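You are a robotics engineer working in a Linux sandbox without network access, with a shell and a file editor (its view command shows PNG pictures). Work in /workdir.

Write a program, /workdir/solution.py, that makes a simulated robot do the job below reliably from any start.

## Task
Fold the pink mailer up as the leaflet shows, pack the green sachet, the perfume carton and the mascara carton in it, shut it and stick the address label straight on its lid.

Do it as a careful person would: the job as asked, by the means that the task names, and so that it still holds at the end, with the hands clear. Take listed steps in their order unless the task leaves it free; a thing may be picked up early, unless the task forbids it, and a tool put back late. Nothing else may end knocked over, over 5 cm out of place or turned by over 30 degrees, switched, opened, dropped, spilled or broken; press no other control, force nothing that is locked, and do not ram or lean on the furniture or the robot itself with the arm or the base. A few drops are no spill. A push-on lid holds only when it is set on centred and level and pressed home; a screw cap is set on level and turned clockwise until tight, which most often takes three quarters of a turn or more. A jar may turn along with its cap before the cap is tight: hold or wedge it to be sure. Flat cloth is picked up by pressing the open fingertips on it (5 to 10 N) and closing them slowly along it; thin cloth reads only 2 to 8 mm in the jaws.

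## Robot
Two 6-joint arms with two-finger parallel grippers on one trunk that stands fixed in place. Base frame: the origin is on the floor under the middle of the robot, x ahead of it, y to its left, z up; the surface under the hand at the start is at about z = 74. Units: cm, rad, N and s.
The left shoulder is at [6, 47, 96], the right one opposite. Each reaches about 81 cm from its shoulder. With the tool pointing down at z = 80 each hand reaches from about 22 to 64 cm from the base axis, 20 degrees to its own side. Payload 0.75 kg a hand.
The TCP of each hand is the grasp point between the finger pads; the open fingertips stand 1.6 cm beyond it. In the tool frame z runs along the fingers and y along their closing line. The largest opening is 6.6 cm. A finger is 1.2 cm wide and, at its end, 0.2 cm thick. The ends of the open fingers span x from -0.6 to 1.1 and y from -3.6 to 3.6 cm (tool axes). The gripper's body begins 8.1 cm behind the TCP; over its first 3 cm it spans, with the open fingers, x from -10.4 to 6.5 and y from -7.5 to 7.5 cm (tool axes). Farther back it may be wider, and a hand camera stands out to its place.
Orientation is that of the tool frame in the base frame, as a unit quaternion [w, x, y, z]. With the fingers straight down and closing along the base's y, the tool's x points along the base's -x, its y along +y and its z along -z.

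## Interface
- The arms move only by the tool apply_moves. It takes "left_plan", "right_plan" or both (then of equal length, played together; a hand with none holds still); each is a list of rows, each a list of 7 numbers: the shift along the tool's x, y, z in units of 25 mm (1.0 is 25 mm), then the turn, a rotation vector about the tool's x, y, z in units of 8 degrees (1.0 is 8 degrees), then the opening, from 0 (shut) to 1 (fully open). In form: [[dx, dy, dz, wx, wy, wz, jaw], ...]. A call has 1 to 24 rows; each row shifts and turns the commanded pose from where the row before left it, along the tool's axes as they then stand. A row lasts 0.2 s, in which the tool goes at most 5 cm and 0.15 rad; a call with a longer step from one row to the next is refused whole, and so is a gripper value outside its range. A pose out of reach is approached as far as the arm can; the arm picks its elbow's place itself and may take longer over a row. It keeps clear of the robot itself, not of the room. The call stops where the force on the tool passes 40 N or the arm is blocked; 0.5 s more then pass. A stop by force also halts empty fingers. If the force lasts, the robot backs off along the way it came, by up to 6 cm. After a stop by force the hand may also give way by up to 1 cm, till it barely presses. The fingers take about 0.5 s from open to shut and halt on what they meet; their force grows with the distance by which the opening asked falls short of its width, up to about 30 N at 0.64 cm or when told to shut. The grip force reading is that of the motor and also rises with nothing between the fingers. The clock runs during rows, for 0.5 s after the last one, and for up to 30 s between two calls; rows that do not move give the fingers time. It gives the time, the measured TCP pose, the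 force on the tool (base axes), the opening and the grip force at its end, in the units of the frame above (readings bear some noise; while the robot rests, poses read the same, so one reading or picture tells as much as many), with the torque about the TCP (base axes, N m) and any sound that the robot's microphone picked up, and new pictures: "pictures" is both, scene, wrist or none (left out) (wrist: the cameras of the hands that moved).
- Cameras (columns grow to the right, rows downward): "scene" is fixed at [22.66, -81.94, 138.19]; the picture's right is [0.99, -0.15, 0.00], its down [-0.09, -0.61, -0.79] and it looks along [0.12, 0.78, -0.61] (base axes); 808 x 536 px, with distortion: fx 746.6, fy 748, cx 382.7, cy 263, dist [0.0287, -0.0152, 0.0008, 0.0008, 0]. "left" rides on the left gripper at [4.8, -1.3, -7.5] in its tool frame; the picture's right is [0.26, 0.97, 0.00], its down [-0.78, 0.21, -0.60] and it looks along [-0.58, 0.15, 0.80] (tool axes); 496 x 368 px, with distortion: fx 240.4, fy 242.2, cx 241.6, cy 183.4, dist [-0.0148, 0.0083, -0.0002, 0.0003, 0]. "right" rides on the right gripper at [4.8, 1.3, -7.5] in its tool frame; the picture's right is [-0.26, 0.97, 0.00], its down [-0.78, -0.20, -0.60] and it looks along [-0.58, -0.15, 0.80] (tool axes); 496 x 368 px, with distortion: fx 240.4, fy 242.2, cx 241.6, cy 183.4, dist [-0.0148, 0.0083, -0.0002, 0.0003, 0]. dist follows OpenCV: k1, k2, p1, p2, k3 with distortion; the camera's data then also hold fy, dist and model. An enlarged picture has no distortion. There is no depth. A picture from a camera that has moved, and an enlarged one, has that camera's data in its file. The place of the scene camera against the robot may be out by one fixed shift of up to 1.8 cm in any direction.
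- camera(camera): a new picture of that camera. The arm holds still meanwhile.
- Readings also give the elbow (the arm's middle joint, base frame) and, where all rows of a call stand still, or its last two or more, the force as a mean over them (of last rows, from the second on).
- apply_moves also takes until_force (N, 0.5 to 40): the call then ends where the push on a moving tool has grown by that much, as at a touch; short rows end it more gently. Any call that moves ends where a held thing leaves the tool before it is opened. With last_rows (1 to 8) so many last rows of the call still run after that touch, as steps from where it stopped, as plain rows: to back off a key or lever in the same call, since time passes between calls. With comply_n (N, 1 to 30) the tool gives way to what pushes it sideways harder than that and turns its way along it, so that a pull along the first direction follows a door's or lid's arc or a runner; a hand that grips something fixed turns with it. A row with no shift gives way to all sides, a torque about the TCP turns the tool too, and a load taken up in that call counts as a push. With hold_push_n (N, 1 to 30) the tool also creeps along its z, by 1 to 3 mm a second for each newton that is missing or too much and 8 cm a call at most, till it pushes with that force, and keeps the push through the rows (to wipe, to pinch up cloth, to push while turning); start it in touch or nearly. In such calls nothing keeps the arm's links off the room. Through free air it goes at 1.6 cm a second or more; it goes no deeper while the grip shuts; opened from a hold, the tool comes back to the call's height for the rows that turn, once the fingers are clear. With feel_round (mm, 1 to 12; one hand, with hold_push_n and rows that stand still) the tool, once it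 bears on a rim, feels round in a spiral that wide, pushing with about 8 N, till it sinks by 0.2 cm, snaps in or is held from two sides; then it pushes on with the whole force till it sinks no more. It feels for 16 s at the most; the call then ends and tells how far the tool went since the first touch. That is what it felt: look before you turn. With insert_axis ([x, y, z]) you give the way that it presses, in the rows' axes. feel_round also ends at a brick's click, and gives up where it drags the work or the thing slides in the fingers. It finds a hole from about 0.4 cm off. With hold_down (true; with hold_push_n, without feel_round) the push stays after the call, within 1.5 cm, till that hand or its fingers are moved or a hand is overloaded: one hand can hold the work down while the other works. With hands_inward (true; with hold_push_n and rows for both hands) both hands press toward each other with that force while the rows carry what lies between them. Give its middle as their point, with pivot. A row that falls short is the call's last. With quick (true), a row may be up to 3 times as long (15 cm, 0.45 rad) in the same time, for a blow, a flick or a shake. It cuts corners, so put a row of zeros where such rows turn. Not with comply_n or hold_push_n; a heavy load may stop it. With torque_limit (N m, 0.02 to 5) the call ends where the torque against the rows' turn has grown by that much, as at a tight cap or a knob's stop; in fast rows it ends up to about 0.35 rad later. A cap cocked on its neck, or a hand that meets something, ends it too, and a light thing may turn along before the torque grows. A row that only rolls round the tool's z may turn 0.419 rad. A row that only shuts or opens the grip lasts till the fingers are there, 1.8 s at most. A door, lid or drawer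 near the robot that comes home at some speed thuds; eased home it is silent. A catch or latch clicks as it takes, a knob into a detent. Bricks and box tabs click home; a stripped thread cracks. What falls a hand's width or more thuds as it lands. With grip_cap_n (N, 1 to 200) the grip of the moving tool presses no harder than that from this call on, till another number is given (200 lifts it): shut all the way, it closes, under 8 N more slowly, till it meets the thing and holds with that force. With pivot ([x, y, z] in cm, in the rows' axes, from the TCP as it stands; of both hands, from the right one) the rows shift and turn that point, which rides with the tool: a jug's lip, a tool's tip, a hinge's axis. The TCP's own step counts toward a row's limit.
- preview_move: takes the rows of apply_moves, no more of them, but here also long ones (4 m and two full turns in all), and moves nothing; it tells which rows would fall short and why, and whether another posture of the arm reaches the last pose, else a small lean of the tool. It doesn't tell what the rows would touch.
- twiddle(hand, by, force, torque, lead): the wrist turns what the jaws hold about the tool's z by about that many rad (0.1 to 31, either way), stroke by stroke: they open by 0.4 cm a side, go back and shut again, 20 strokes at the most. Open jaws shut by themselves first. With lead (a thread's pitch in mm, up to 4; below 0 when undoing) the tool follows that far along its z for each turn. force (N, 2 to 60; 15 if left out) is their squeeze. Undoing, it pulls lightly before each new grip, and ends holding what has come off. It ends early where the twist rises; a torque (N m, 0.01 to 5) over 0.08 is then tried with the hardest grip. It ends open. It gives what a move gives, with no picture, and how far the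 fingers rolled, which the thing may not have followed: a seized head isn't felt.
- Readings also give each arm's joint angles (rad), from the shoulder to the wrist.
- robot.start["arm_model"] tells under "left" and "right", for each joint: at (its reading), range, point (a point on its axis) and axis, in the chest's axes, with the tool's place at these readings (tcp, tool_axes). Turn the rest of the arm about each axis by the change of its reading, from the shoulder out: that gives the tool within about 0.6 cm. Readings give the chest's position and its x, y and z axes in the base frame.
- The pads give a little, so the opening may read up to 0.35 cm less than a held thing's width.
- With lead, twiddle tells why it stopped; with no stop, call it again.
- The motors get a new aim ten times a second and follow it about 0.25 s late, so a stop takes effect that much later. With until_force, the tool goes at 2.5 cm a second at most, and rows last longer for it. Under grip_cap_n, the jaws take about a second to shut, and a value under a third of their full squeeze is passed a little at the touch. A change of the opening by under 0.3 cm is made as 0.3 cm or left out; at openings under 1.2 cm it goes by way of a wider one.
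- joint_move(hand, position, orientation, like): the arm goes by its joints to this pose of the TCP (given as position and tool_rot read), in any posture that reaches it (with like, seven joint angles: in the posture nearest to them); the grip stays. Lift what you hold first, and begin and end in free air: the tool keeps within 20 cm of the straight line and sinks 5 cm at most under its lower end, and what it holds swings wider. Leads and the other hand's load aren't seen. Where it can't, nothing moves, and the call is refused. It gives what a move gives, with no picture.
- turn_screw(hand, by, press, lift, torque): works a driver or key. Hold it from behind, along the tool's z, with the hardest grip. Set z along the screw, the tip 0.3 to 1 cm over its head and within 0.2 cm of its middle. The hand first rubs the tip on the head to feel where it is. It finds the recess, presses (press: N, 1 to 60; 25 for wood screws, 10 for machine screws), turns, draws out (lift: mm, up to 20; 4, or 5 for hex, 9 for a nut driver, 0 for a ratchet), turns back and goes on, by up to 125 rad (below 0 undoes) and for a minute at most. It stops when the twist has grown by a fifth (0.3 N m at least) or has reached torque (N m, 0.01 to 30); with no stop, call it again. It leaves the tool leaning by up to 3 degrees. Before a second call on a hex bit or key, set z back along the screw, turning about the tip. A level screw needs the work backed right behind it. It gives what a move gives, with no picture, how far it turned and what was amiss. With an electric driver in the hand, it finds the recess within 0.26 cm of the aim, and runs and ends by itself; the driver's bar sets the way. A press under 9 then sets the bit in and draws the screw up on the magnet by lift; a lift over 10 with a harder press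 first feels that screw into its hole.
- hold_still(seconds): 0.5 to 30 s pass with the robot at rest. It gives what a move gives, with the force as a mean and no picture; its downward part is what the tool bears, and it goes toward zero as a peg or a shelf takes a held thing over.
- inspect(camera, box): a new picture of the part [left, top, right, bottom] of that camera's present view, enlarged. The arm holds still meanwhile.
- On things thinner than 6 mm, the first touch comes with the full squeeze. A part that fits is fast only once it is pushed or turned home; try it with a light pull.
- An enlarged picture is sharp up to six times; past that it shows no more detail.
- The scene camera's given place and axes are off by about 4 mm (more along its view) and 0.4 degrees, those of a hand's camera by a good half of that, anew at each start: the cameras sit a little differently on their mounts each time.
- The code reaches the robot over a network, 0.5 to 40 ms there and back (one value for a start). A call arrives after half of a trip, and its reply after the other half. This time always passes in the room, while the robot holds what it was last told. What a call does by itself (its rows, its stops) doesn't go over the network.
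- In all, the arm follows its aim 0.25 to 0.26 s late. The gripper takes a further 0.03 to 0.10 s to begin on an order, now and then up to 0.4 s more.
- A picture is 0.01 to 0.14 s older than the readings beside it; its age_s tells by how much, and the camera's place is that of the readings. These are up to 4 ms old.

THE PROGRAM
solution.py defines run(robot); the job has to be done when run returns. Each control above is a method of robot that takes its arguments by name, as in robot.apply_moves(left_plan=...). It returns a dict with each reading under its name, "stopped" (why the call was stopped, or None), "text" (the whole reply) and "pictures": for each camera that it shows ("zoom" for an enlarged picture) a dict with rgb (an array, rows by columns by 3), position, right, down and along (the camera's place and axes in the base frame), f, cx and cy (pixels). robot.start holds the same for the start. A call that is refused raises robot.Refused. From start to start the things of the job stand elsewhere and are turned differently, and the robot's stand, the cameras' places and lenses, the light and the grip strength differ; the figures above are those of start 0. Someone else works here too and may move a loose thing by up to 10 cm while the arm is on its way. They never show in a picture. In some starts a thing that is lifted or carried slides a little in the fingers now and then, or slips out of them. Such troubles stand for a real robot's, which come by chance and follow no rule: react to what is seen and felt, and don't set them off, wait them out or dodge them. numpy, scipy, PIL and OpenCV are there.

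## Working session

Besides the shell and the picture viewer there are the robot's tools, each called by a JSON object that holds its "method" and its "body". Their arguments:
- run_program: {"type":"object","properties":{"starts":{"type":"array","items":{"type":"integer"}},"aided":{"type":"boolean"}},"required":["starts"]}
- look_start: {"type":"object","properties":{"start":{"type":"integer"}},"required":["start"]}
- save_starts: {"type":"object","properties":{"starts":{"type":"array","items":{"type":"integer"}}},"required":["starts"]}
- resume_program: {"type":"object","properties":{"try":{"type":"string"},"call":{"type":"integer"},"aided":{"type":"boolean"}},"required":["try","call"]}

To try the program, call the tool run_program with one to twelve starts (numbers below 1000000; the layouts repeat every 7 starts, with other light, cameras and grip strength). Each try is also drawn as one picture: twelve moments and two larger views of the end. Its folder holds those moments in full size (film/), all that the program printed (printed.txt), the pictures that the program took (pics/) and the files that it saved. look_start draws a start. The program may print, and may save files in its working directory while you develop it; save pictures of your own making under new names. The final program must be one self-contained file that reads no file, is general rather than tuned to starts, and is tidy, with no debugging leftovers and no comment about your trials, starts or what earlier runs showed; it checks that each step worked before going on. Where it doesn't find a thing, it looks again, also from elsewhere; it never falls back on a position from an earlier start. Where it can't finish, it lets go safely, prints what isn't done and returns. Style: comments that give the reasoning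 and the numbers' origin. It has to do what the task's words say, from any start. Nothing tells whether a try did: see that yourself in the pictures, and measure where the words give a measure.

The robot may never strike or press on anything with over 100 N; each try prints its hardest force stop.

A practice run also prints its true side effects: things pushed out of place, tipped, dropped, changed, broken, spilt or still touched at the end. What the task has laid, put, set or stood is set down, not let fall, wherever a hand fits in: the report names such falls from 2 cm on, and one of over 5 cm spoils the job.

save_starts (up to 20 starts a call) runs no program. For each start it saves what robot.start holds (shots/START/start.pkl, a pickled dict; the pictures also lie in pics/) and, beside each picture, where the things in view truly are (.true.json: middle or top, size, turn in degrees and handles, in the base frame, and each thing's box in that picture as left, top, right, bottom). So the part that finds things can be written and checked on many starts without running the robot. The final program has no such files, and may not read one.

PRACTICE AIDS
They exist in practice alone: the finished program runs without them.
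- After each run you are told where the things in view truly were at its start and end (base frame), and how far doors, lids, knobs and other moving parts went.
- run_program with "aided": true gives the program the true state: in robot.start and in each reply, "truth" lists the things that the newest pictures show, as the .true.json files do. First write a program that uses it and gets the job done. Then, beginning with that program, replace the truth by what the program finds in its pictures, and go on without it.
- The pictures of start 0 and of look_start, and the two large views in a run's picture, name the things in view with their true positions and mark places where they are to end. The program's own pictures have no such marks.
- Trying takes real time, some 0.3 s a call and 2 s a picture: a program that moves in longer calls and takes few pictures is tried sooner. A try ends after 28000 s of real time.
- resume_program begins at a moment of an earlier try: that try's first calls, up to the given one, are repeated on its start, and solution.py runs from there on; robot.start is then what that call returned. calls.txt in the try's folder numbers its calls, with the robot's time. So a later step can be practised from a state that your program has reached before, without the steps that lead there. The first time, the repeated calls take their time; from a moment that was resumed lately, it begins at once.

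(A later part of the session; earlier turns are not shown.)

```bash
cd /workdir/dev; cat p6_fold.py p8_goods.py
```

```text
BENCH = vec(38.5, 1.0, 0.0)     # x, y, yaw at which both arms reach every panel and clear the stand


def press(rig, hand, place, lean, force, jaw=0, above=3.0):
    """Waypoints that bring a hand down on the card, to hold it to the table."""
    return [rig.at(hand, (*place, above), lean, jaw), rig.at(hand, (*place, 0.7), lean, jaw, step=2),
            rig.at(hand, (*place, 0.3), lean, jaw, push=(0, 0, -force), step=1)]


def swing(hinge, radius, angle, behind=0.0):
    """Distance out and height of a point on a panel raised by angle, or behind its outer face."""
    c, s = np.cos(rad(angle)), np.sin(rad(angle))
    return hinge + radius * c + behind * s, HALF + radius * s - behind * c


def square_up(rig):
    lean, place = (90, 25, 90), (3, 13)
    start = rig.belief.x[:3].copy()
    rig.plan({hand: press(rig, hand, place, (90 + SIDE[hand] * deg(start[2]), 25, 90), 14) for hand in HANDS})
    steps = int(max(norm((BENCH - start)[:2]), 13 * abs(start[2] - BENCH[2])) / 1.5) + 1
    for t in np.arange(1, steps + 1) / steps:
        x, y, yaw = start + (BENCH - start) * t
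        for hand in HANDS:
            way = rig.way[hand]
            tip = rig.at(hand, (*place, 0.3), lean, 0, frame=(vec(x, y, TABLE), rz(yaw))).tip
            drag = 6 * (tip - way.tip) / norm(tip - way.tip)
            rig.queue(hand, [way._replace(tip=tip, push=drag - 14 * UP, step=2)])
    rig.pause(2)
    rig.plan({hand: rise(rig, hand, 5) for hand in HANDS})
    rig.expect_pose(BENCH)


def hold(rig, hand, place, lean, force=15):
    """Press the card to the table with the shut fingertips, once the hand hovers over the place."""
    rig.plan({hand: press(rig, hand, place, lean, 10)[1:]})
    rig.pause(1)
    brace(rig, hand, np.zeros(3), force)


def brace(rig, hand, against, force=15):
    """The holder pushes back by most of what the other hand pushes; the table's friction takes the rest."""
    rig.queue(hand, [rig.way[hand]._replace(push=-0.75 * against * vec(1, 1, 0) - force * UP)])


def check_pinch(rig, hand, layers, what):
    """Shut jaws read 0.2 cm on one layer of card and 0.6 cm on two."""
    if rig.width(hand) < 0.3 * layers - 0.2:
        raise Blocked(f"the {hand} hand missed {what}")


def blend(start, goal, t):
    return {**start, **{name: start[name] + (angle - start[name]) * t for name, angle in goal.items()}}


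def slope(R, away):
    """The angle by which a panel with these axes has risen from the table, 0 to 360 degrees."""
    return (deg(np.arctan2(R[2] @ away, away @ R @ away)) + 45) % 360 - 45


Edge = namedtuple("Edge", "panel u v lean finger force")
FRONT_EDGE = Edge("front", -11.9, 3, tool(0, 5, -90), -1, 13)
WING_EDGE = Edge("wing", 17.6, 13.55, ry(-rad(10)) @ tool(90, 25, 90), 1, 13)
SIDE_EDGE = Edge("inner", 0, 22.33, tool(90, 20, 90), 1, 13)


def over_edge(rig, hand, edge, clear=1.3, above=4.0):
    p = locate(rig.folds(hand), *edge[:3])[0]
    return rig.at(hand, p + clear * AWAY[panel_index("left", edge.panel)] + above * UP, edge.lean, 1, edge.finger)


def pry(rig, hand, edge, goal):
    """One open finger's pad pushes level against a panel's edge and carries it up by friction."""
    folds, away = rig.folds(hand), AWAY[panel_index("left", edge.panel)]
    start, R = locate(folds, *edge[:3])
    first, last = slope(R, away), slope(locate(blend(folds, goal, 1), *edge[:3])[1], away)
    bite, force = np.clip(start[2] - HALF, 0, 1.7), edge.force * ramp(first, (2, 5), (1, 0.85))
    pad = edge.lean[:, 2] @ away / edge.lean[2, 2]

    def at(angle, clear, push, step):
        p = locate(blend(folds, goal, (angle - first) / (last - first)), *edge[:3])[0]
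        depth = ramp(angle, (35, 70), (bite, 1.7))
        p += away * (clear - depth * min(pad, np.tan(rad(90 - max(angle, 1))))) - UP * (depth + HALF)
        return rig.at(hand, (*p[:2], max(p[2], 0.05)), edge.lean, 1, edge.finger, push, step)

    down = -4 * UP * (bite < 1.5)
    rig.plan({hand: [over_edge(rig, hand, edge, 1.3, 0.4 - bite)._replace(step=2), at(first, 1.1, down, 1)]})
    rig.pause(1)
    angle = first
    while True:
        inward = force * ramp(angle, (0, 3, 6, 20, 30, 45, 90), (0.85, 0.85, 1, 1, 0.85, 0.65, 0.4)) * ramp(angle - first, (0, 30), (ramp(first, (5, 30), (1, 0.2)), 1))
        rig.queue(hand, [at(angle, 0, -inward * away + (down if angle == first else UP * ramp(angle, (10, 20), (1, -1))), 0.4 if angle < 30 else 0.9)])
        brace(rig, OTHER[hand], rig.way[hand].push)
        rig.pause(int(angle == first))
        if angle == last:
            break
        angle = min(last, angle + np.clip(0.35 * angle, 2.5, 12))
    rig.expect(hand, **goal)
    rig.play(chunk=8)


def sprung(folds):
    """Where creases come to rest after being folded this far."""
    return {name: max(0, 0.55 * (angle - 11)) for name, angle in folds.items()}


def let_go(rig, hand, edge, goal):
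    """Ease the panel back to where it will rest, and lift the finger clear."""
    brace(rig, OTHER[hand], np.zeros(3))
    rig.expect(hand, **sprung(goal))
    away = AWAY[panel_index("left", edge.panel)]
    p = locate({**rig.folds(hand), **sprung(goal)}, *edge[:3])[0] + away
    rig.plan({hand: [rig.at(hand, p + z * UP, edge.lean, 1, edge.finger, step=1.5) for z in (0, 3)]})


def lift_edge(rig, hand, edge, goal, spot, lean, enough):
    """Pry until the edge rests at least this high. A finger that slips off leaves a slight set, which
    gives the next try a deeper bite."""
    holder = OTHER[hand]
    for attempt in range(6):
        rig.plan({hand: [over_edge(rig, hand, edge)], holder: [rig.at(holder, (*spot, 3), lean, 0)]})
        rig.look()
        if locate(rig.folds(hand), *edge[:3])[0][2] - HALF >= enough + (0 if attempt else 0.5):
            return
        hold(rig, holder, spot, lean)
        pry(rig, hand, edge, goal)
        let_go(rig, hand, edge, goal)
        rig.plan({holder: rise(rig, holder, 2)})
    raise Blocked(f"the {edge.panel} panel would not lift")


def crease_front(rig):
    lean = (95, 44, 90)
    rig.plan({"left": [rig.at("left", (-6, 6, 10), FRONT_EDGE.lean, 1)], "right": [rig.at("right", (4.5, 9, 6), lean, 0)]})
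    lift_edge(rig, "left", FRONT_EDGE, {"front": 33}, (4.5, -0.5), lean, 0.3)


def crease_wing(rig):
    lean = (80, 40, 90)
    rig.plan({"left": [rig.at("left", (4, 14, 10), (70, 20, 40), 1)], "right": [rig.at("right", (8, 5, 6), lean, 0)]})
    lift_edge(rig, "left", WING_EDGE, {"wing": 45}, (17, 3), lean, 0.3)


def raise_back(rig):
    hand, holder, low, spot, radius = "left", "right", (10, 41, -90), (0.0, -3), 10.8
    u, start = 5.66 + radius, rig.folds(hand)["back"]

    def lean(angle):
        bend, skew = ramp(angle, (0, 40, 95), (34, 26, 0)), ramp(angle, (0, 40, 95), (-3, 10, 26))
        return ry(-rad(angle)) @ rx(rad(bend)) @ rz(-rad(skew)) @ tool(90, 90, 270)

    def at(angle, jaw=1, push=None, step=1.8, v=8.2):
        out, z = swing(5.66, radius, angle, HALF)
        if push is None:
            push = (-3 * np.sin(rad(angle)), -2, 3 * np.cos(rad(angle)))
        return rig.at(hand, (out, v, z), lean(angle), jaw, -1, push=push, step=step)

    rig.plan({hand: [rig.at(hand, (u, 16, 12), (90, 40, 130), 1), rig.at(hand, (u, 17, 9), lean(0), 1, -1)],
              holder: [rig.at(holder, (2, 9, 9), (60, 25, -30), 0), rig.at(holder, (0, 3, 8), (10, 25, -90), 0), rig.at(holder, (*spot, 3), low, 0)]})
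    rig.look()
    if start < 15:
        rig.plan({hand: [rig.at(hand, (u, 14.5, 0.6), lean(0), 1, -1, step=2)]})
        way_in = [rig.at(hand, (u, v, 0.05), lean(0), 1, -1, push=(0, -inward, -2), step=0.9) for v, inward in ((13.5, 0), (8.4, 3))]
    else:
        way_in = [at(start - 10, v=17, step=3), at(start - 10)]
    hold(rig, holder, spot, low, 13)
    rig.plan({hand: way_in})
    rig.pause(1)
    rig.play()
    rig.plan({hand: [at(angle) for angle in (6, 15, 25, 40, 60, 78, 93, 104) if angle > start - 10]})
    rig.expect(hand, back=104, wing=10)
    rig.play()
    rig.plan({hand: [at(104, jaw, v=5.8) for jaw in (1, 0.75, 0.5, 0.25, 0)]})
    rig.pause(2)

    def held(angle, force, step=1.8):
        return at(angle, 0, (0, -0.2 * force, -force), step, 5.8)

    rig.plan({hand: [held(106, 9)]})
    rig.play()
    check_pinch(rig, hand, 1, "the lid")
    rig.plan({holder: rise(rig, holder, 1)})
    rig.pause(1)
    rig.play()
    rig.plan({holder: [rig.at(holder, (-4.5, -1, 2.5), (10, 40, -90), 0), rig.at(holder, (-4.5, 20, 5), (10, 38, -90), 0)]})
    rig.play()
    for angle, force in ((125, 9), (141, 10)):
        rig.plan({hand: [held(angle, force, 1)]})
        rig.expect(hand, back=angle)
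        rig.play()
    rig.call("hold_still", seconds=6)
    rig.plan({hand: [held(angle, force) for angle, force in ((125, 9), (110, 8), (95, 6), (85, 3))]})
    rig.expect(hand, back=82, back_ear=-10)
    rig.expect(holder, back_ear=-10)
    rig.play()
    out, z = swing(5.66, radius, 84)
    rig.plan({hand: [rig.at(hand, (out, 5.8, z), lean(84), 0.7)]})
    rig.pause(2)
    rig.plan({hand: [rig.at(hand, (out, 17, z + 5), lean(84), 0.7)]})


def raise_front(rig):
    hand, holder, spot, lean = "left", "right", (2, 7.6), (85, 43, 90)
    edge = FRONT_EDGE._replace(v=-2.3)
    rig.plan({hand: [rig.at(hand, (-7, 12, 12), edge.lean, 1)], holder: [rig.at(holder, (-1, 16, 9), lean, 0)]})
    rig.plan({hand: [over_edge(rig, hand, edge)], holder: [rig.at(holder, (*spot, 3), lean, 0)]})
    rig.look()
    hold(rig, holder, spot, lean)
    pry(rig, hand, edge, {"front": 85})

    def go(angle, force):
        p, R = locate({"front": angle}, "front", -10.2, edge.v, HALF)
        rig.queue(hand, [rig.at(hand, p, (0, ramp(angle, (90, 130), (5, 15)), -90), ramp(angle, (100, 140), (1, 0.3)), -1, force * R[:, 2], 1.2)])
        brace(rig, holder, rig.way[hand].push)
        rig.pause(0)

    for angle in (100, 115, 130, 140, 148):
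        go(angle, 7)
    rig.expect(hand, front=146)
    rig.play()
    rig.call("hold_still", seconds=6)
    for angle, force in ((130, 4), (110, 2), (90, 0), (70, 0)):
        go(angle, force)
    for side in HANDS:
        rig.expect(side, front=84, front_ear=-12)
    rig.plan({hand: rise(rig, hand, 5), holder: [rig.at(holder, (0, 9, 3), lean, 0)]})


FLOOR_SPOT, FLOOR_LEAN = (-1, 2.6), (88, 19, 270)
EAR_IN = 75


def take_places(rig, hand, way):
    """From the parked hands: this one turns beside the box and goes to its way, the other hovers over the floor."""
    holder = OTHER[hand]
    rig.plan({hand: [way._replace(tip=rig.at(hand, (-4, 19, 13), FLOOR_LEAN, 0).tip), way],
              holder: [rig.at(holder, place, FLOOR_LEAN, 0) for place in ((-3, 14, 12), (*FLOOR_SPOT, 9), (*FLOOR_SPOT, 3))]})


def fold_ear(rig, hand, ear):
    end, jaws, azimuths = (1, (0.6, 0.35, 0.5), (98, 86, 71)) if ear == "back ear" else (-1, (0.6, 0, 0), (82, 82, 92))
    folds = rig.folds(hand)

    def at(angle, beyond=0.0, clear=0.0, force=0.0, step=1.5):
        radius = ramp(angle, (100, 150), (4.3, 3.2)) + beyond
        p, R = locate({**folds, ear: angle}, ear, end * 6.8, 8.98 + radius, 0.2 + clear)
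        lean = ramp(angle, (20, 100, 150), azimuths) + end * max(0, -angle), 53, ramp(angle, (80, 120), (0, 15 * (end > 0)))
        return rig.at(hand, (*p[:2], max(p[2], 1.3)), lean, ramp(angle, (50, 100, 150), jaws), end, force * R[:, 2], step)

    start = folds[ear]
    rig.plan({hand: [way._replace(tip=way.tip + z * UP) for way, z in
                     ((at(start, 2.5, 1.3, step=4), 2.7), (at(start, clear=1.3), 1.5), (at(start, clear=1.3), 0))]})
    rig.play()
    rig.plan({hand: [at(a, force=2) for a in np.linspace(start, 152, 9)]})
    rig.expect(hand, **{ear: 152})
    rig.play(chunk=3)
    rig.call("hold_still", seconds=4)
    rig.plan({hand: [at(a) for a in (130, 100)] + [rig.at(hand, (0, 16, 5), (90, 52, 0), rig.way[hand].jaw, step=3)]})
    rig.expect(hand, **{ear: 90})
    rig.play()


def fold_ears(rig, hand):
    take_places(rig, hand, rig.at(hand, (0, 16, 6), (90, 52, 0), 0.8))
    rig.look()
    hold(rig, OTHER[hand], FLOOR_SPOT, FLOOR_LEAN)
    for ear in ("back ear", "front ear"):
        if rig.folds(hand)[ear] < EAR_IN:
            fold_ear(rig, hand, ear)
    rig.expect(hand, front=76, back=69)


def straighten(rig, hand):
    holder, lean = OTHER[hand], (90, 19, 270)
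    take_places(rig, hand, rig.at(hand, (-9, 9, 10), lean, 0))
    hold(rig, holder, FLOOR_SPOT, FLOOR_LEAN)

    def front(angle, step):
        return rig.at(hand, locate({"front": angle}, "front", -10.3, 7, 0.8)[0], lean, 0, step=step)

    def back(angle, v, step):
        return rig.at(hand, locate({"back": angle, "lid": 0, "wing": 0}, "wing", 18, v, 0.8)[0], lean, 0, step=step)

    rig.plan({hand: [front(60, 3), front(95, 1)]})
    rig.play()
    rig.call("hold_still", seconds=3)
    rig.plan({hand: [front(70, 0.7), rig.at(hand, (-8, 12, 10), lean, 0), rig.at(hand, (-2, 17, 12), lean, 0), back(52, 16.5, 4), back(52, 12, 3), back(93, 12, 1.5)]})
    rig.play()
    rig.call("hold_still", seconds=3)
    rig.plan({hand: [back(72, 12, 0.7), back(68, 17, 3)]})
    rig.expect(hand, front=86, back=82)


def crease_side(rig, hand):
    take_places(rig, hand, over_edge(rig, hand, SIDE_EDGE, above=7))
    lift_edge(rig, hand, SIDE_EDGE, {"outer": 10, "top": 45, "inner": 45}, FLOOR_SPOT, FLOOR_LEAN, 3.5)


def lift_side(rig, hand):
    holder = OTHER[hand]

    def at(outer, inner, jaw, clear=0.0, beyond=0.0, step=1.5):
        p, R = locate({"outer": outer, "top": 0, "inner": inner}, "inner", 0, 20.2 + beyond, clear)
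        return rig.at(hand, p, (90, 90 - outer - inner, 90), jaw, step=step)

    def deep(outer, top, jaw, beyond=0.0, step=1.5):
        p, R = locate({"outer": outer, "top": top}, "top", -3.8, 15.35 + beyond)
        return rig.at(hand, p, R @ rz(rad(10)) @ tool(90, 90, 90), jaw, step=step)

    rig.plan({hand: [at(0, 70, 1, 1.2, 5, 3)]})
    hold(rig, holder, FLOOR_SPOT, FLOOR_LEAN)
    rig.plan({hand: [at(0, 70, 1, 1.2, -0.3), at(0, 70, 0.6, 0.5), at(0, 70, 0.3), at(0, 70, 0)]})
    rig.pause(2)
    rig.play()
    check_pinch(rig, hand, 1, "the inner wall")
    rig.plan({hand: [at(outer, inner, 0) for outer, inner in ((10, 68), (22, 60), (35, 45), (60, 10))]})
    rig.expect(hand, outer=60, inner=10)
    rig.play()
    rig.plan({hand: [at(42, 5, 0), at(42, 5, 0.8)]})
    rig.pause(2)
    rig.expect(hand, outer=30, top=0, inner=20)
    rig.look()
    rig.plan({hand: [deep(42, 0, jaw) for jaw in (0.8, 0.5, 0.25, 0)]})
    rig.pause(2)
    rig.expect(hand, outer=42, inner=0)
    rig.play()
    rig.plan({hand: [deep(outer, top, 0, 0.3 * min(top / 88, 1)) for outer, top in ((36, 20), (24, 42), (9, 70), (3, 102))]})
    rig.expect(hand, outer=3, top=102)
    rig.play()
    rig.call("hold_still", seconds=6)
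    rig.plan({hand: [deep(outer, top, 0, 0.3) for outer, top in ((30, 70), (50, 55))]})
    rig.expect(hand, outer=50, top=55)
    rig.play()
    rig.plan({hand: [deep(32, 60, 0, 0.3), deep(32, 60, 0.8, 0.3)]})
    rig.pause(2)
    rig.plan({hand: [deep(32, 60, 0.8, 9, 3)]})
    rig.expect(hand, outer=25, top=56, inner=22)
    rig.look()


def side_way(rig, hand, v, z, tilt, width, inward=0.0, down=0.0, step=1.0):
    lean = rx(-rad(tilt)) @ ry(-rad(ramp(tilt, (0, 40, 55), (20, 10, 5)))) @ tool(90, 0, 90)
    return rig.at(hand, (-1.0, v, z), lean, width / (2 * HALF_OPEN), 1, (0, -inward, -down), step)


def raise_side(rig, hand):
    at = partial(side_way, rig, hand)
    rig.plan({hand: [at(19, 9, 30, 0, step=3), at(17.7, 1.5, 30, 0, step=2), at(15, 1.2, 38, 0)]})
    rig.play()
    rig.plan({hand: [at(13.5, 1.5, 42, 0, 1), at(11.5, 3.6, 42, 0, 2), at(9.5, 4.3, 42, 0, 3)]})
    rig.expect(hand, outer=90)
    rig.play()
    rig.call("hold_still", seconds=5)
    rig.plan({hand: [at(12, 4, 42, 0), at(15.5, 3.4, 42, 0), at(17.2, 3.4, 48, 4.8, step=2)]})
    rig.expect(hand, outer=50)
    rig.look()


def roll_side(rig, hand):
    holder, at = OTHER[hand], partial(side_way, rig, hand)
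    rig.plan({hand: [at(v, z, tilt, 4.8, 1.5) for v, z, tilt in ((14, 3.4, 55), (12, 3.5, 55), (10.7, 3.8, 53))]
              + [at(9.5, 3.9, 48, 4.8, 2.5)]})
    rig.expect(hand, outer=90, inner=35)
    rig.play()
    rig.plan({hand: [at(9.5, 3.8, 33, 4.8, 2.5), at(9.5, 3.7, 18, 4.6, 2.5), at(9.5, 3.7, 18, 4.6)]})
    rig.expect(hand, top=70, inner=47)
    rig.play()
    rig.plan({holder: rise(rig, holder, 8) + [rig.at(holder, (-3, 14, 11), FLOOR_LEAN, 0)]})
    rig.play()


def lock_side(rig, hand):
    at, clicks = partial(side_way, rig, hand), rig.clicks

    def nip(z, tilt, width, down=0.0):
        return at(9.5 + (z - 6.5) * np.tan(rad(tilt)), z, tilt, width, 0, down, 0.6)

    for grip in (9, 12, 14):
        rig.plan({hand: [at(9.5, 3.3, 5, 4), nip(2.8, -6, 3.4), nip(2.6, -15, 3), nip(2.5, -15, 2.3)]})
        rig.expect(hand, top=75, inner=100)
        rig.play()
        rig.plan({hand: [nip(2.4, -15, 2, 3)._replace(jaw=0)]})
        rig.pause(3)
        rig.play()
        rig.plan({hand: [nip(z, -15, 2.2, down)._replace(jaw=0) for z, down in ((2.1, 10), (1.3, 2 * grip))]})
        rig.pause(2)
        rig.play(grip_cap_n=grip)
        rig.plan({hand: [nip(1.5, -15, 2.8, 3)]})
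        rig.pause(1)
        rig.plan({hand: [at(10.6, 2.5, -3, 4)]})
        rig.play(grip_cap_n=200)
        if rig.clicks >= clicks + 2:
            break
    rig.plan({hand: [at(11.3, 3, 0, 4.8), at(11.3, 9, 0, 4.8, step=2)]})
    rig.expect(hand, outer=90, top=82, inner=97)


def fold_side(rig, hand):
    """Take a side wall on from wherever it has got to."""
    holder, folds = OTHER[hand], rig.folds(hand)
    if folds["outer"] > 75:
        rig.plan({hand: [side_way(rig, hand, v, z, 0, 4.8, step=step) for v, z, step in ((18, 13, 4), (11.3, 9, 3), (11.3, 3, 1.5))]})
    else:
        if folds["top"] < 30:
            crease_side(rig, hand)
            lift_side(rig, hand)
            if rig.folds(hand)["top"] < 30:
                raise Blocked("the top of the side wall did not crease")
        else:
            take_places(rig, hand, side_way(rig, hand, 20, 10, 30, 0, step=3))
            hold(rig, holder, FLOOR_SPOT, FLOOR_LEAN)
        raise_side(rig, hand)
        roll_side(rig, hand)
    lock_side(rig, hand)


def search(rig, hand, find, what):
    """Look down on the table on this hand's side from several places, until find(views) gives something."""
    for x, y, z in ((38, 42, 22), (46, 45, 24), (31, 45, 24), (38, 28, 26), (40, 56, 24)):
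        rig.plan({hand: [rig.at(hand, (x, y, z), (90, -12, 0), 1, frame=(TABLE * UP, np.eye(3)))]})
        found = find(rig.glance())
        if found is not None:
            return found
    raise Blocked(f"the {what} is not to be seen")


SACHET_HEIGHT, SACHET_BITE = 8.0, 1.5
CARTON_TILT = 13
GOODS_GRIP = 14     # N: firm for a few grams, and gentle on a thin carton


def bite_of(size):
    return SACHET_BITE if size[2] > 2 else max(size[2] - 0.45, 0.4)


def pick_up(rig, good):
    """Pinch a good across its width from above and lift it; gives its shape.

    Someone may move it meanwhile, so it is seen again from every height, last with the fingers beside it."""
    def find(views):
        return locate_good([views["right"], views["scene"]], good)

    def at(up, gap, step):
        lean = (90, 0, 0) if sight.size[2] > 2 else (-90, CARTON_TILT, 180)
        return rig.at("right", (0, 0, up), lean, min(gap / (2 * HALF_OPEN), 1), step=step, frame=(sight.top, rz(sight.yaw)))

    sight, stage = search(rig, "right", find, good.name), 0
    for _ in range(10):
        goal = (at(8, 6.6, 4), at(1.2, 6.6, 2), at(-bite_of(sight.size), sight.size[0] + 3, 0.8))[stage]
        rig.plan({"right": [goal]})
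        before, sight = sight, find(rig.glance())
        if sight is None and stage == 0:
            raise Blocked(f"lost sight of the {good.name}")
        sight = sight or before
        still = norm(sight.top - before.top) < 0.7 and abs(np.sin(sight.yaw - before.yaw)) < 0.2
        arrived = rig.pose("right")[0][2] < goal.tip[2] + 0.6
        if stage == 2 and still and arrived:
            break
        if stage == 2:
            rig.plan({"right": rise(rig, "right", 3)})
        stage = 2 if stage == 1 and still else 1
    else:
        raise Blocked(f"could not get the fingers round the {good.name}")
    rig.plan({"right": [goal._replace(jaw=0)]})
    rig.pause(5)
    rig.play(grip_cap_n=GOODS_GRIP)
    # The pads give by up to 0.35 cm, and the sachet's sealed rim is 0.3 cm thick.
    if not max(sight.size[0] - 0.6, 0.1) < rig.width("right") < sight.size[0] + 0.5:
        raise Blocked(f"the {good.name} is not squarely in the fingers")
    rig.plan({"right": [goal._replace(tip=vec(*goal.tip[:2], z), jaw=0, step=step) for z, step in ((goal.tip[2] + 2.5, 1), (TABLE + 15, 2.5))]})
    rig.play(carrying=True)
    return sight.size


def lay_sachet(rig):
    foot = vec(-0.7, -6.6, 2 * HALF)

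    def at(angle, tilt, width, up=0.0, back=0.0, step=1.0):
        """The lower finger bears the sachet's upper end, which has sunk by this angle."""
        lean = tool(88, tilt, 270)
        end = foot + rx(-rad(angle)) @ vec(0, 0.3, SACHET_HEIGHT) + vec(0, back, up + 0.3 * np.sin(rad(angle)))
        tip = end + ramp(angle, (40, 75), (SACHET_BITE, 1.2)) * lean[:, 2]
        return rig.at("right", tip, lean, width / (2 * HALF_OPEN), -1, step=step)

    def held(tilt, *place):
        return at(tilt, tilt, 0.6, *place)._replace(jaw=0)

    rig.plan({"right": [held(10, 8.5, 19, 3.5)]})
    rig.look(carrying=True)
    rig.plan({"right": [held(10, 8.5, 8, 3.5), held(20, 8.5, 2.5, 3), held(33, 2, 0.5, 2), held(33)]})
    rig.pause(1)
    rig.play(carrying=True)
    rig.plan({"right": [at(36, 33, 2.4)]})
    rig.pause(2)
    rig.plan({"right": [at(50, 28, 4), at(62, 22, 5), at(70, 17, 5.5), at(76, 15, 5.5), at(76, 15, 5.5, -0.2, 1.9, 0.4)]})
    rig.pause(2)
    rig.play(grip_cap_n=200)
    rig.plan({"right": [at(76, 10, 4.5, 2, 1.2), at(76, 10, 4.5, 10, 1.2, 2.5)]})


def lay_flat(rig, size, v, azimuth, under):
    def at(up, gap=0.0, down=0.0, step=1.0, out=0.0):
        place = 0.4 - 0.1 * out, v + out, 2 * HALF + under + size[2] - bite_of(size) + up
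        return rig.at("right", place, (azimuth, CARTON_TILT, 180), min(gap / (2 * HALF_OPEN), 1), push=(0, 0, -down), step=step)

    rig.plan({"right": [at(10, step=3.5, out=15)]})
    rig.look(carrying=True)
    rig.plan({"right": [at(8.5, step=3.5), at(1.5, step=2), at(0, down=2, step=0.6)]})
    rig.pause(1)
    rig.play(carrying=True)
    rig.plan({"right": [at(0, size[0] + 0.9)]})
    rig.pause(2)
    rig.plan({"right": [at(2, size[0] + 0.9), at(11, size[0] + 0.9, step=3)]})
    rig.play(grip_cap_n=200)


BERTHS = {SACHET.name: (-2, 0, 0), PERFUME.name: (3.1, 0, 0), MASCARA.name: (-3, 30, 0.6)}


def pack(rig, good):
    size = pick_up(rig, good)
    for _ in range(2):
        try:
            return lay_sachet(rig) if size[2] > 2 else lay_flat(rig, size, *BERTHS[good.name])
        except Blocked:
            if rig.jaw["right"] > 0 or rig.width("right") < 0.1:
                raise
            rig.plan({"right": rise(rig, "right", max(TABLE + 15 - rig.way["right"].tip[2], 1))})
            rig.play(carrying=True)
    rig.plan({"right": [rig.at("right", (0, 17, z), (90, 0, 0), 0, step=step) for z, step in ((15, 3), (0.6, 1))]})
    rig.play(until_force=6)
    raise Blocked(f"the {good.name} would not go in and was set down beside the box")


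def is_packed(rig, good):
    """Whether the hand's camera, from over the box, sees a good patch of the good's colour on its floor."""
    for place, lean in (((-0.5, 3, 14), (90, -12, 0)), ((-1.5, 0, 14), (20, 13, 180))):
        rig.plan({"right": [rig.at("right", (-2, 16, 15), lean, 1), rig.at("right", place, lean, 1)]})
        view = rig.glance()["right"]
        origin, axes = rig.frame()
        floor = origin + np.array(list(product(np.arange(-5, 5.1, 0.25), np.arange(-7.5, 7.6, 0.25), [1.2]))) @ axes.T
        pixel = view.project(floor)[0]
        seen = (view.sample(pixel[None], good_evidence(view, good).astype(np.float32))[0] > 0.5) & view.inside(pixel)
        if seen.sum() * 0.25 ** 2 > 3:
            return True
    return False


def pack_good(rig, good):
    for _ in range(4):
        try:
            pack(rig, good)
        except Blocked as stop:
            print(f"trouble with the {good.name}: {stop}")
            withdraw(rig, blocked=True)
        packed = is_packed(rig, good)
        withdraw(rig)
        if packed:
            return
    raise Unfinished(f"packing the {good.name}")


LABEL_BITE = 1.3
LABEL_PLACE = (0.1, -1.8)


def label_lean(slope):
    return ry(rad(slope)) @ tool(54, 90, 90)


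def holds_label(rig):
    """Paper reads as no opening at all, but it raises the motor's force by a third over that of empty jaws."""
    return rig.last["left_gripper_force"] > 1.14 * rig.empty_grip


def take_label(rig):
    def find(views):
        return locate_label(views["left"], rig.fingers)

    x, y, yaw = search(rig, "left", find, "address label")
    rig.plan({"left": [rig.at("left", (1, 3, FEEDER_TOP + 10), (90, -8, 0), 1, frame=(vec(x, y, TABLE), rz(yaw)))]})
    closer = find(rig.glance())
    x, y, yaw = (x, y, yaw) if closer is None else closer
    frame = vec(x, y, TABLE) - rz(yaw)[:, 0] * LABEL_LENGTH / 2, rz(yaw)

    def at(along, up, slope, width, step=1.5):
        return rig.at("left", (along, 0, FEEDER_TOP + up), label_lean(slope), width / (2 * HALF_OPEN), step=step, frame=frame)

    rig.plan({"left": [at(-0.5, 8, 42, 5, 4), at(-0.5, 0.1, 42, 5, 2)]})
    rig.play()
    rig.plan({"left": [at(LABEL_BITE, 0.1, 42, 5)]})
    rig.play()
    rig.plan({"left": [at(LABEL_BITE, 0.4, 42, width) for width in (3.5, 2, 1, 0)]})
    rig.pause(3)
    rig.play()
    if not holds_label(rig):
        raise Blocked("the fingers missed the label")
    rig.plan({"left": [at(along, up, slope, 0, 1) for along, up, slope in ((2, 2, 45), (3.5, 4.5, 50), (5, 7.5, 55), (5, 11, 45))]})
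    rig.play(carrying=True)
    if not holds_label(rig):
        raise Blocked("the label stayed on the feeder")


def stick_label(rig):
    u, v = LABEL_PLACE
    far = u + LABEL_LENGTH / 2

    def held(ahead, up, width=0.0, back=0.0, step=1.0):
        lean = label_lean(45)
        return rig.at("left", vec(far - ahead, v, LID_TOP + up) - back * lean[:, 2], lean, width / (2 * HALF_OPEN), step=step)

    def dab(strip, across, up, force=0.0, step=1.5):
        place = far - (strip + 0.5) * LABEL_LENGTH / 3, across - v, LID_TOP + up
        return rig.at("right", place, (100, 35, 90), 0, push=(0, 0, -force), step=step)

    take_label(rig)
    rig.plan({"left": [held(4.7, 11, step=3), held(4.7, 8.5, step=2)]})
    rig.look(carrying=True)
    rig.plan({"left": [held(4.7, 6.8), held(4.7, 5.4), held(5.7, 4), held(6.4, 2.5)], "right": [dab(-0.1, 14, 8, step=4)]})
    rig.play()
    rig.plan({"right": [dab(-0.1, 3, 6, step=4), dab(-0.1, 0, 1.5), dab(-0.1, 0, 0, 7, 0.5)]})
    rig.pause(2)
    rig.play()
    rig.plan({"left": [held(6.4, 2.7, 1.4)]})
    rig.pause(3)
    rig.plan({"left": [held(ahead, up, 1.4, step=0.6) for ahead, up in ((7.8, 2.3), (9.5, 2), (11.5, 2.4))]})
    rig.play(chunk=4)
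    rig.plan({"left": [held(10, 4, 1.4, 12, 3)]})
    for strip, across in product((0, 1, 2), (-1.7, 1.7)):
        rig.plan({"right": rise(rig, "right", 1.2)[:1] + [dab(strip, across, 1.2, step=2), dab(strip, across, 0, 7, 0.6)]})
        rig.pause(2)
    rig.plan({"right": [dab(2, 1.7, 2), dab(2, 3, 9, step=3)]})
    rig.play()


def label_on_lid(rig):
    """The label's u, v and turn on the lid as the parked hands' cameras see it, or None."""
    views = [view for view in rig.views().values() if view.hand]
    maps = [(np.where(view.pink, -1, 1) * (view.tone.max(2) > 0.5)).astype(np.float32) for view in views]
    origin, axes = rig.frame()
    start = vec(*(origin + axes @ (*LABEL_PLACE, 0))[:2], rig.belief.x[2])
    share, pose = fit_label(views, maps, LID_TOP, rectangle(-5, 5, 5), start)
    return vec(*((vec(*pose[:2], TABLE) - origin) @ axes)[:2], deg(pose[2] - start[2])) if share > 0.3 else None
```

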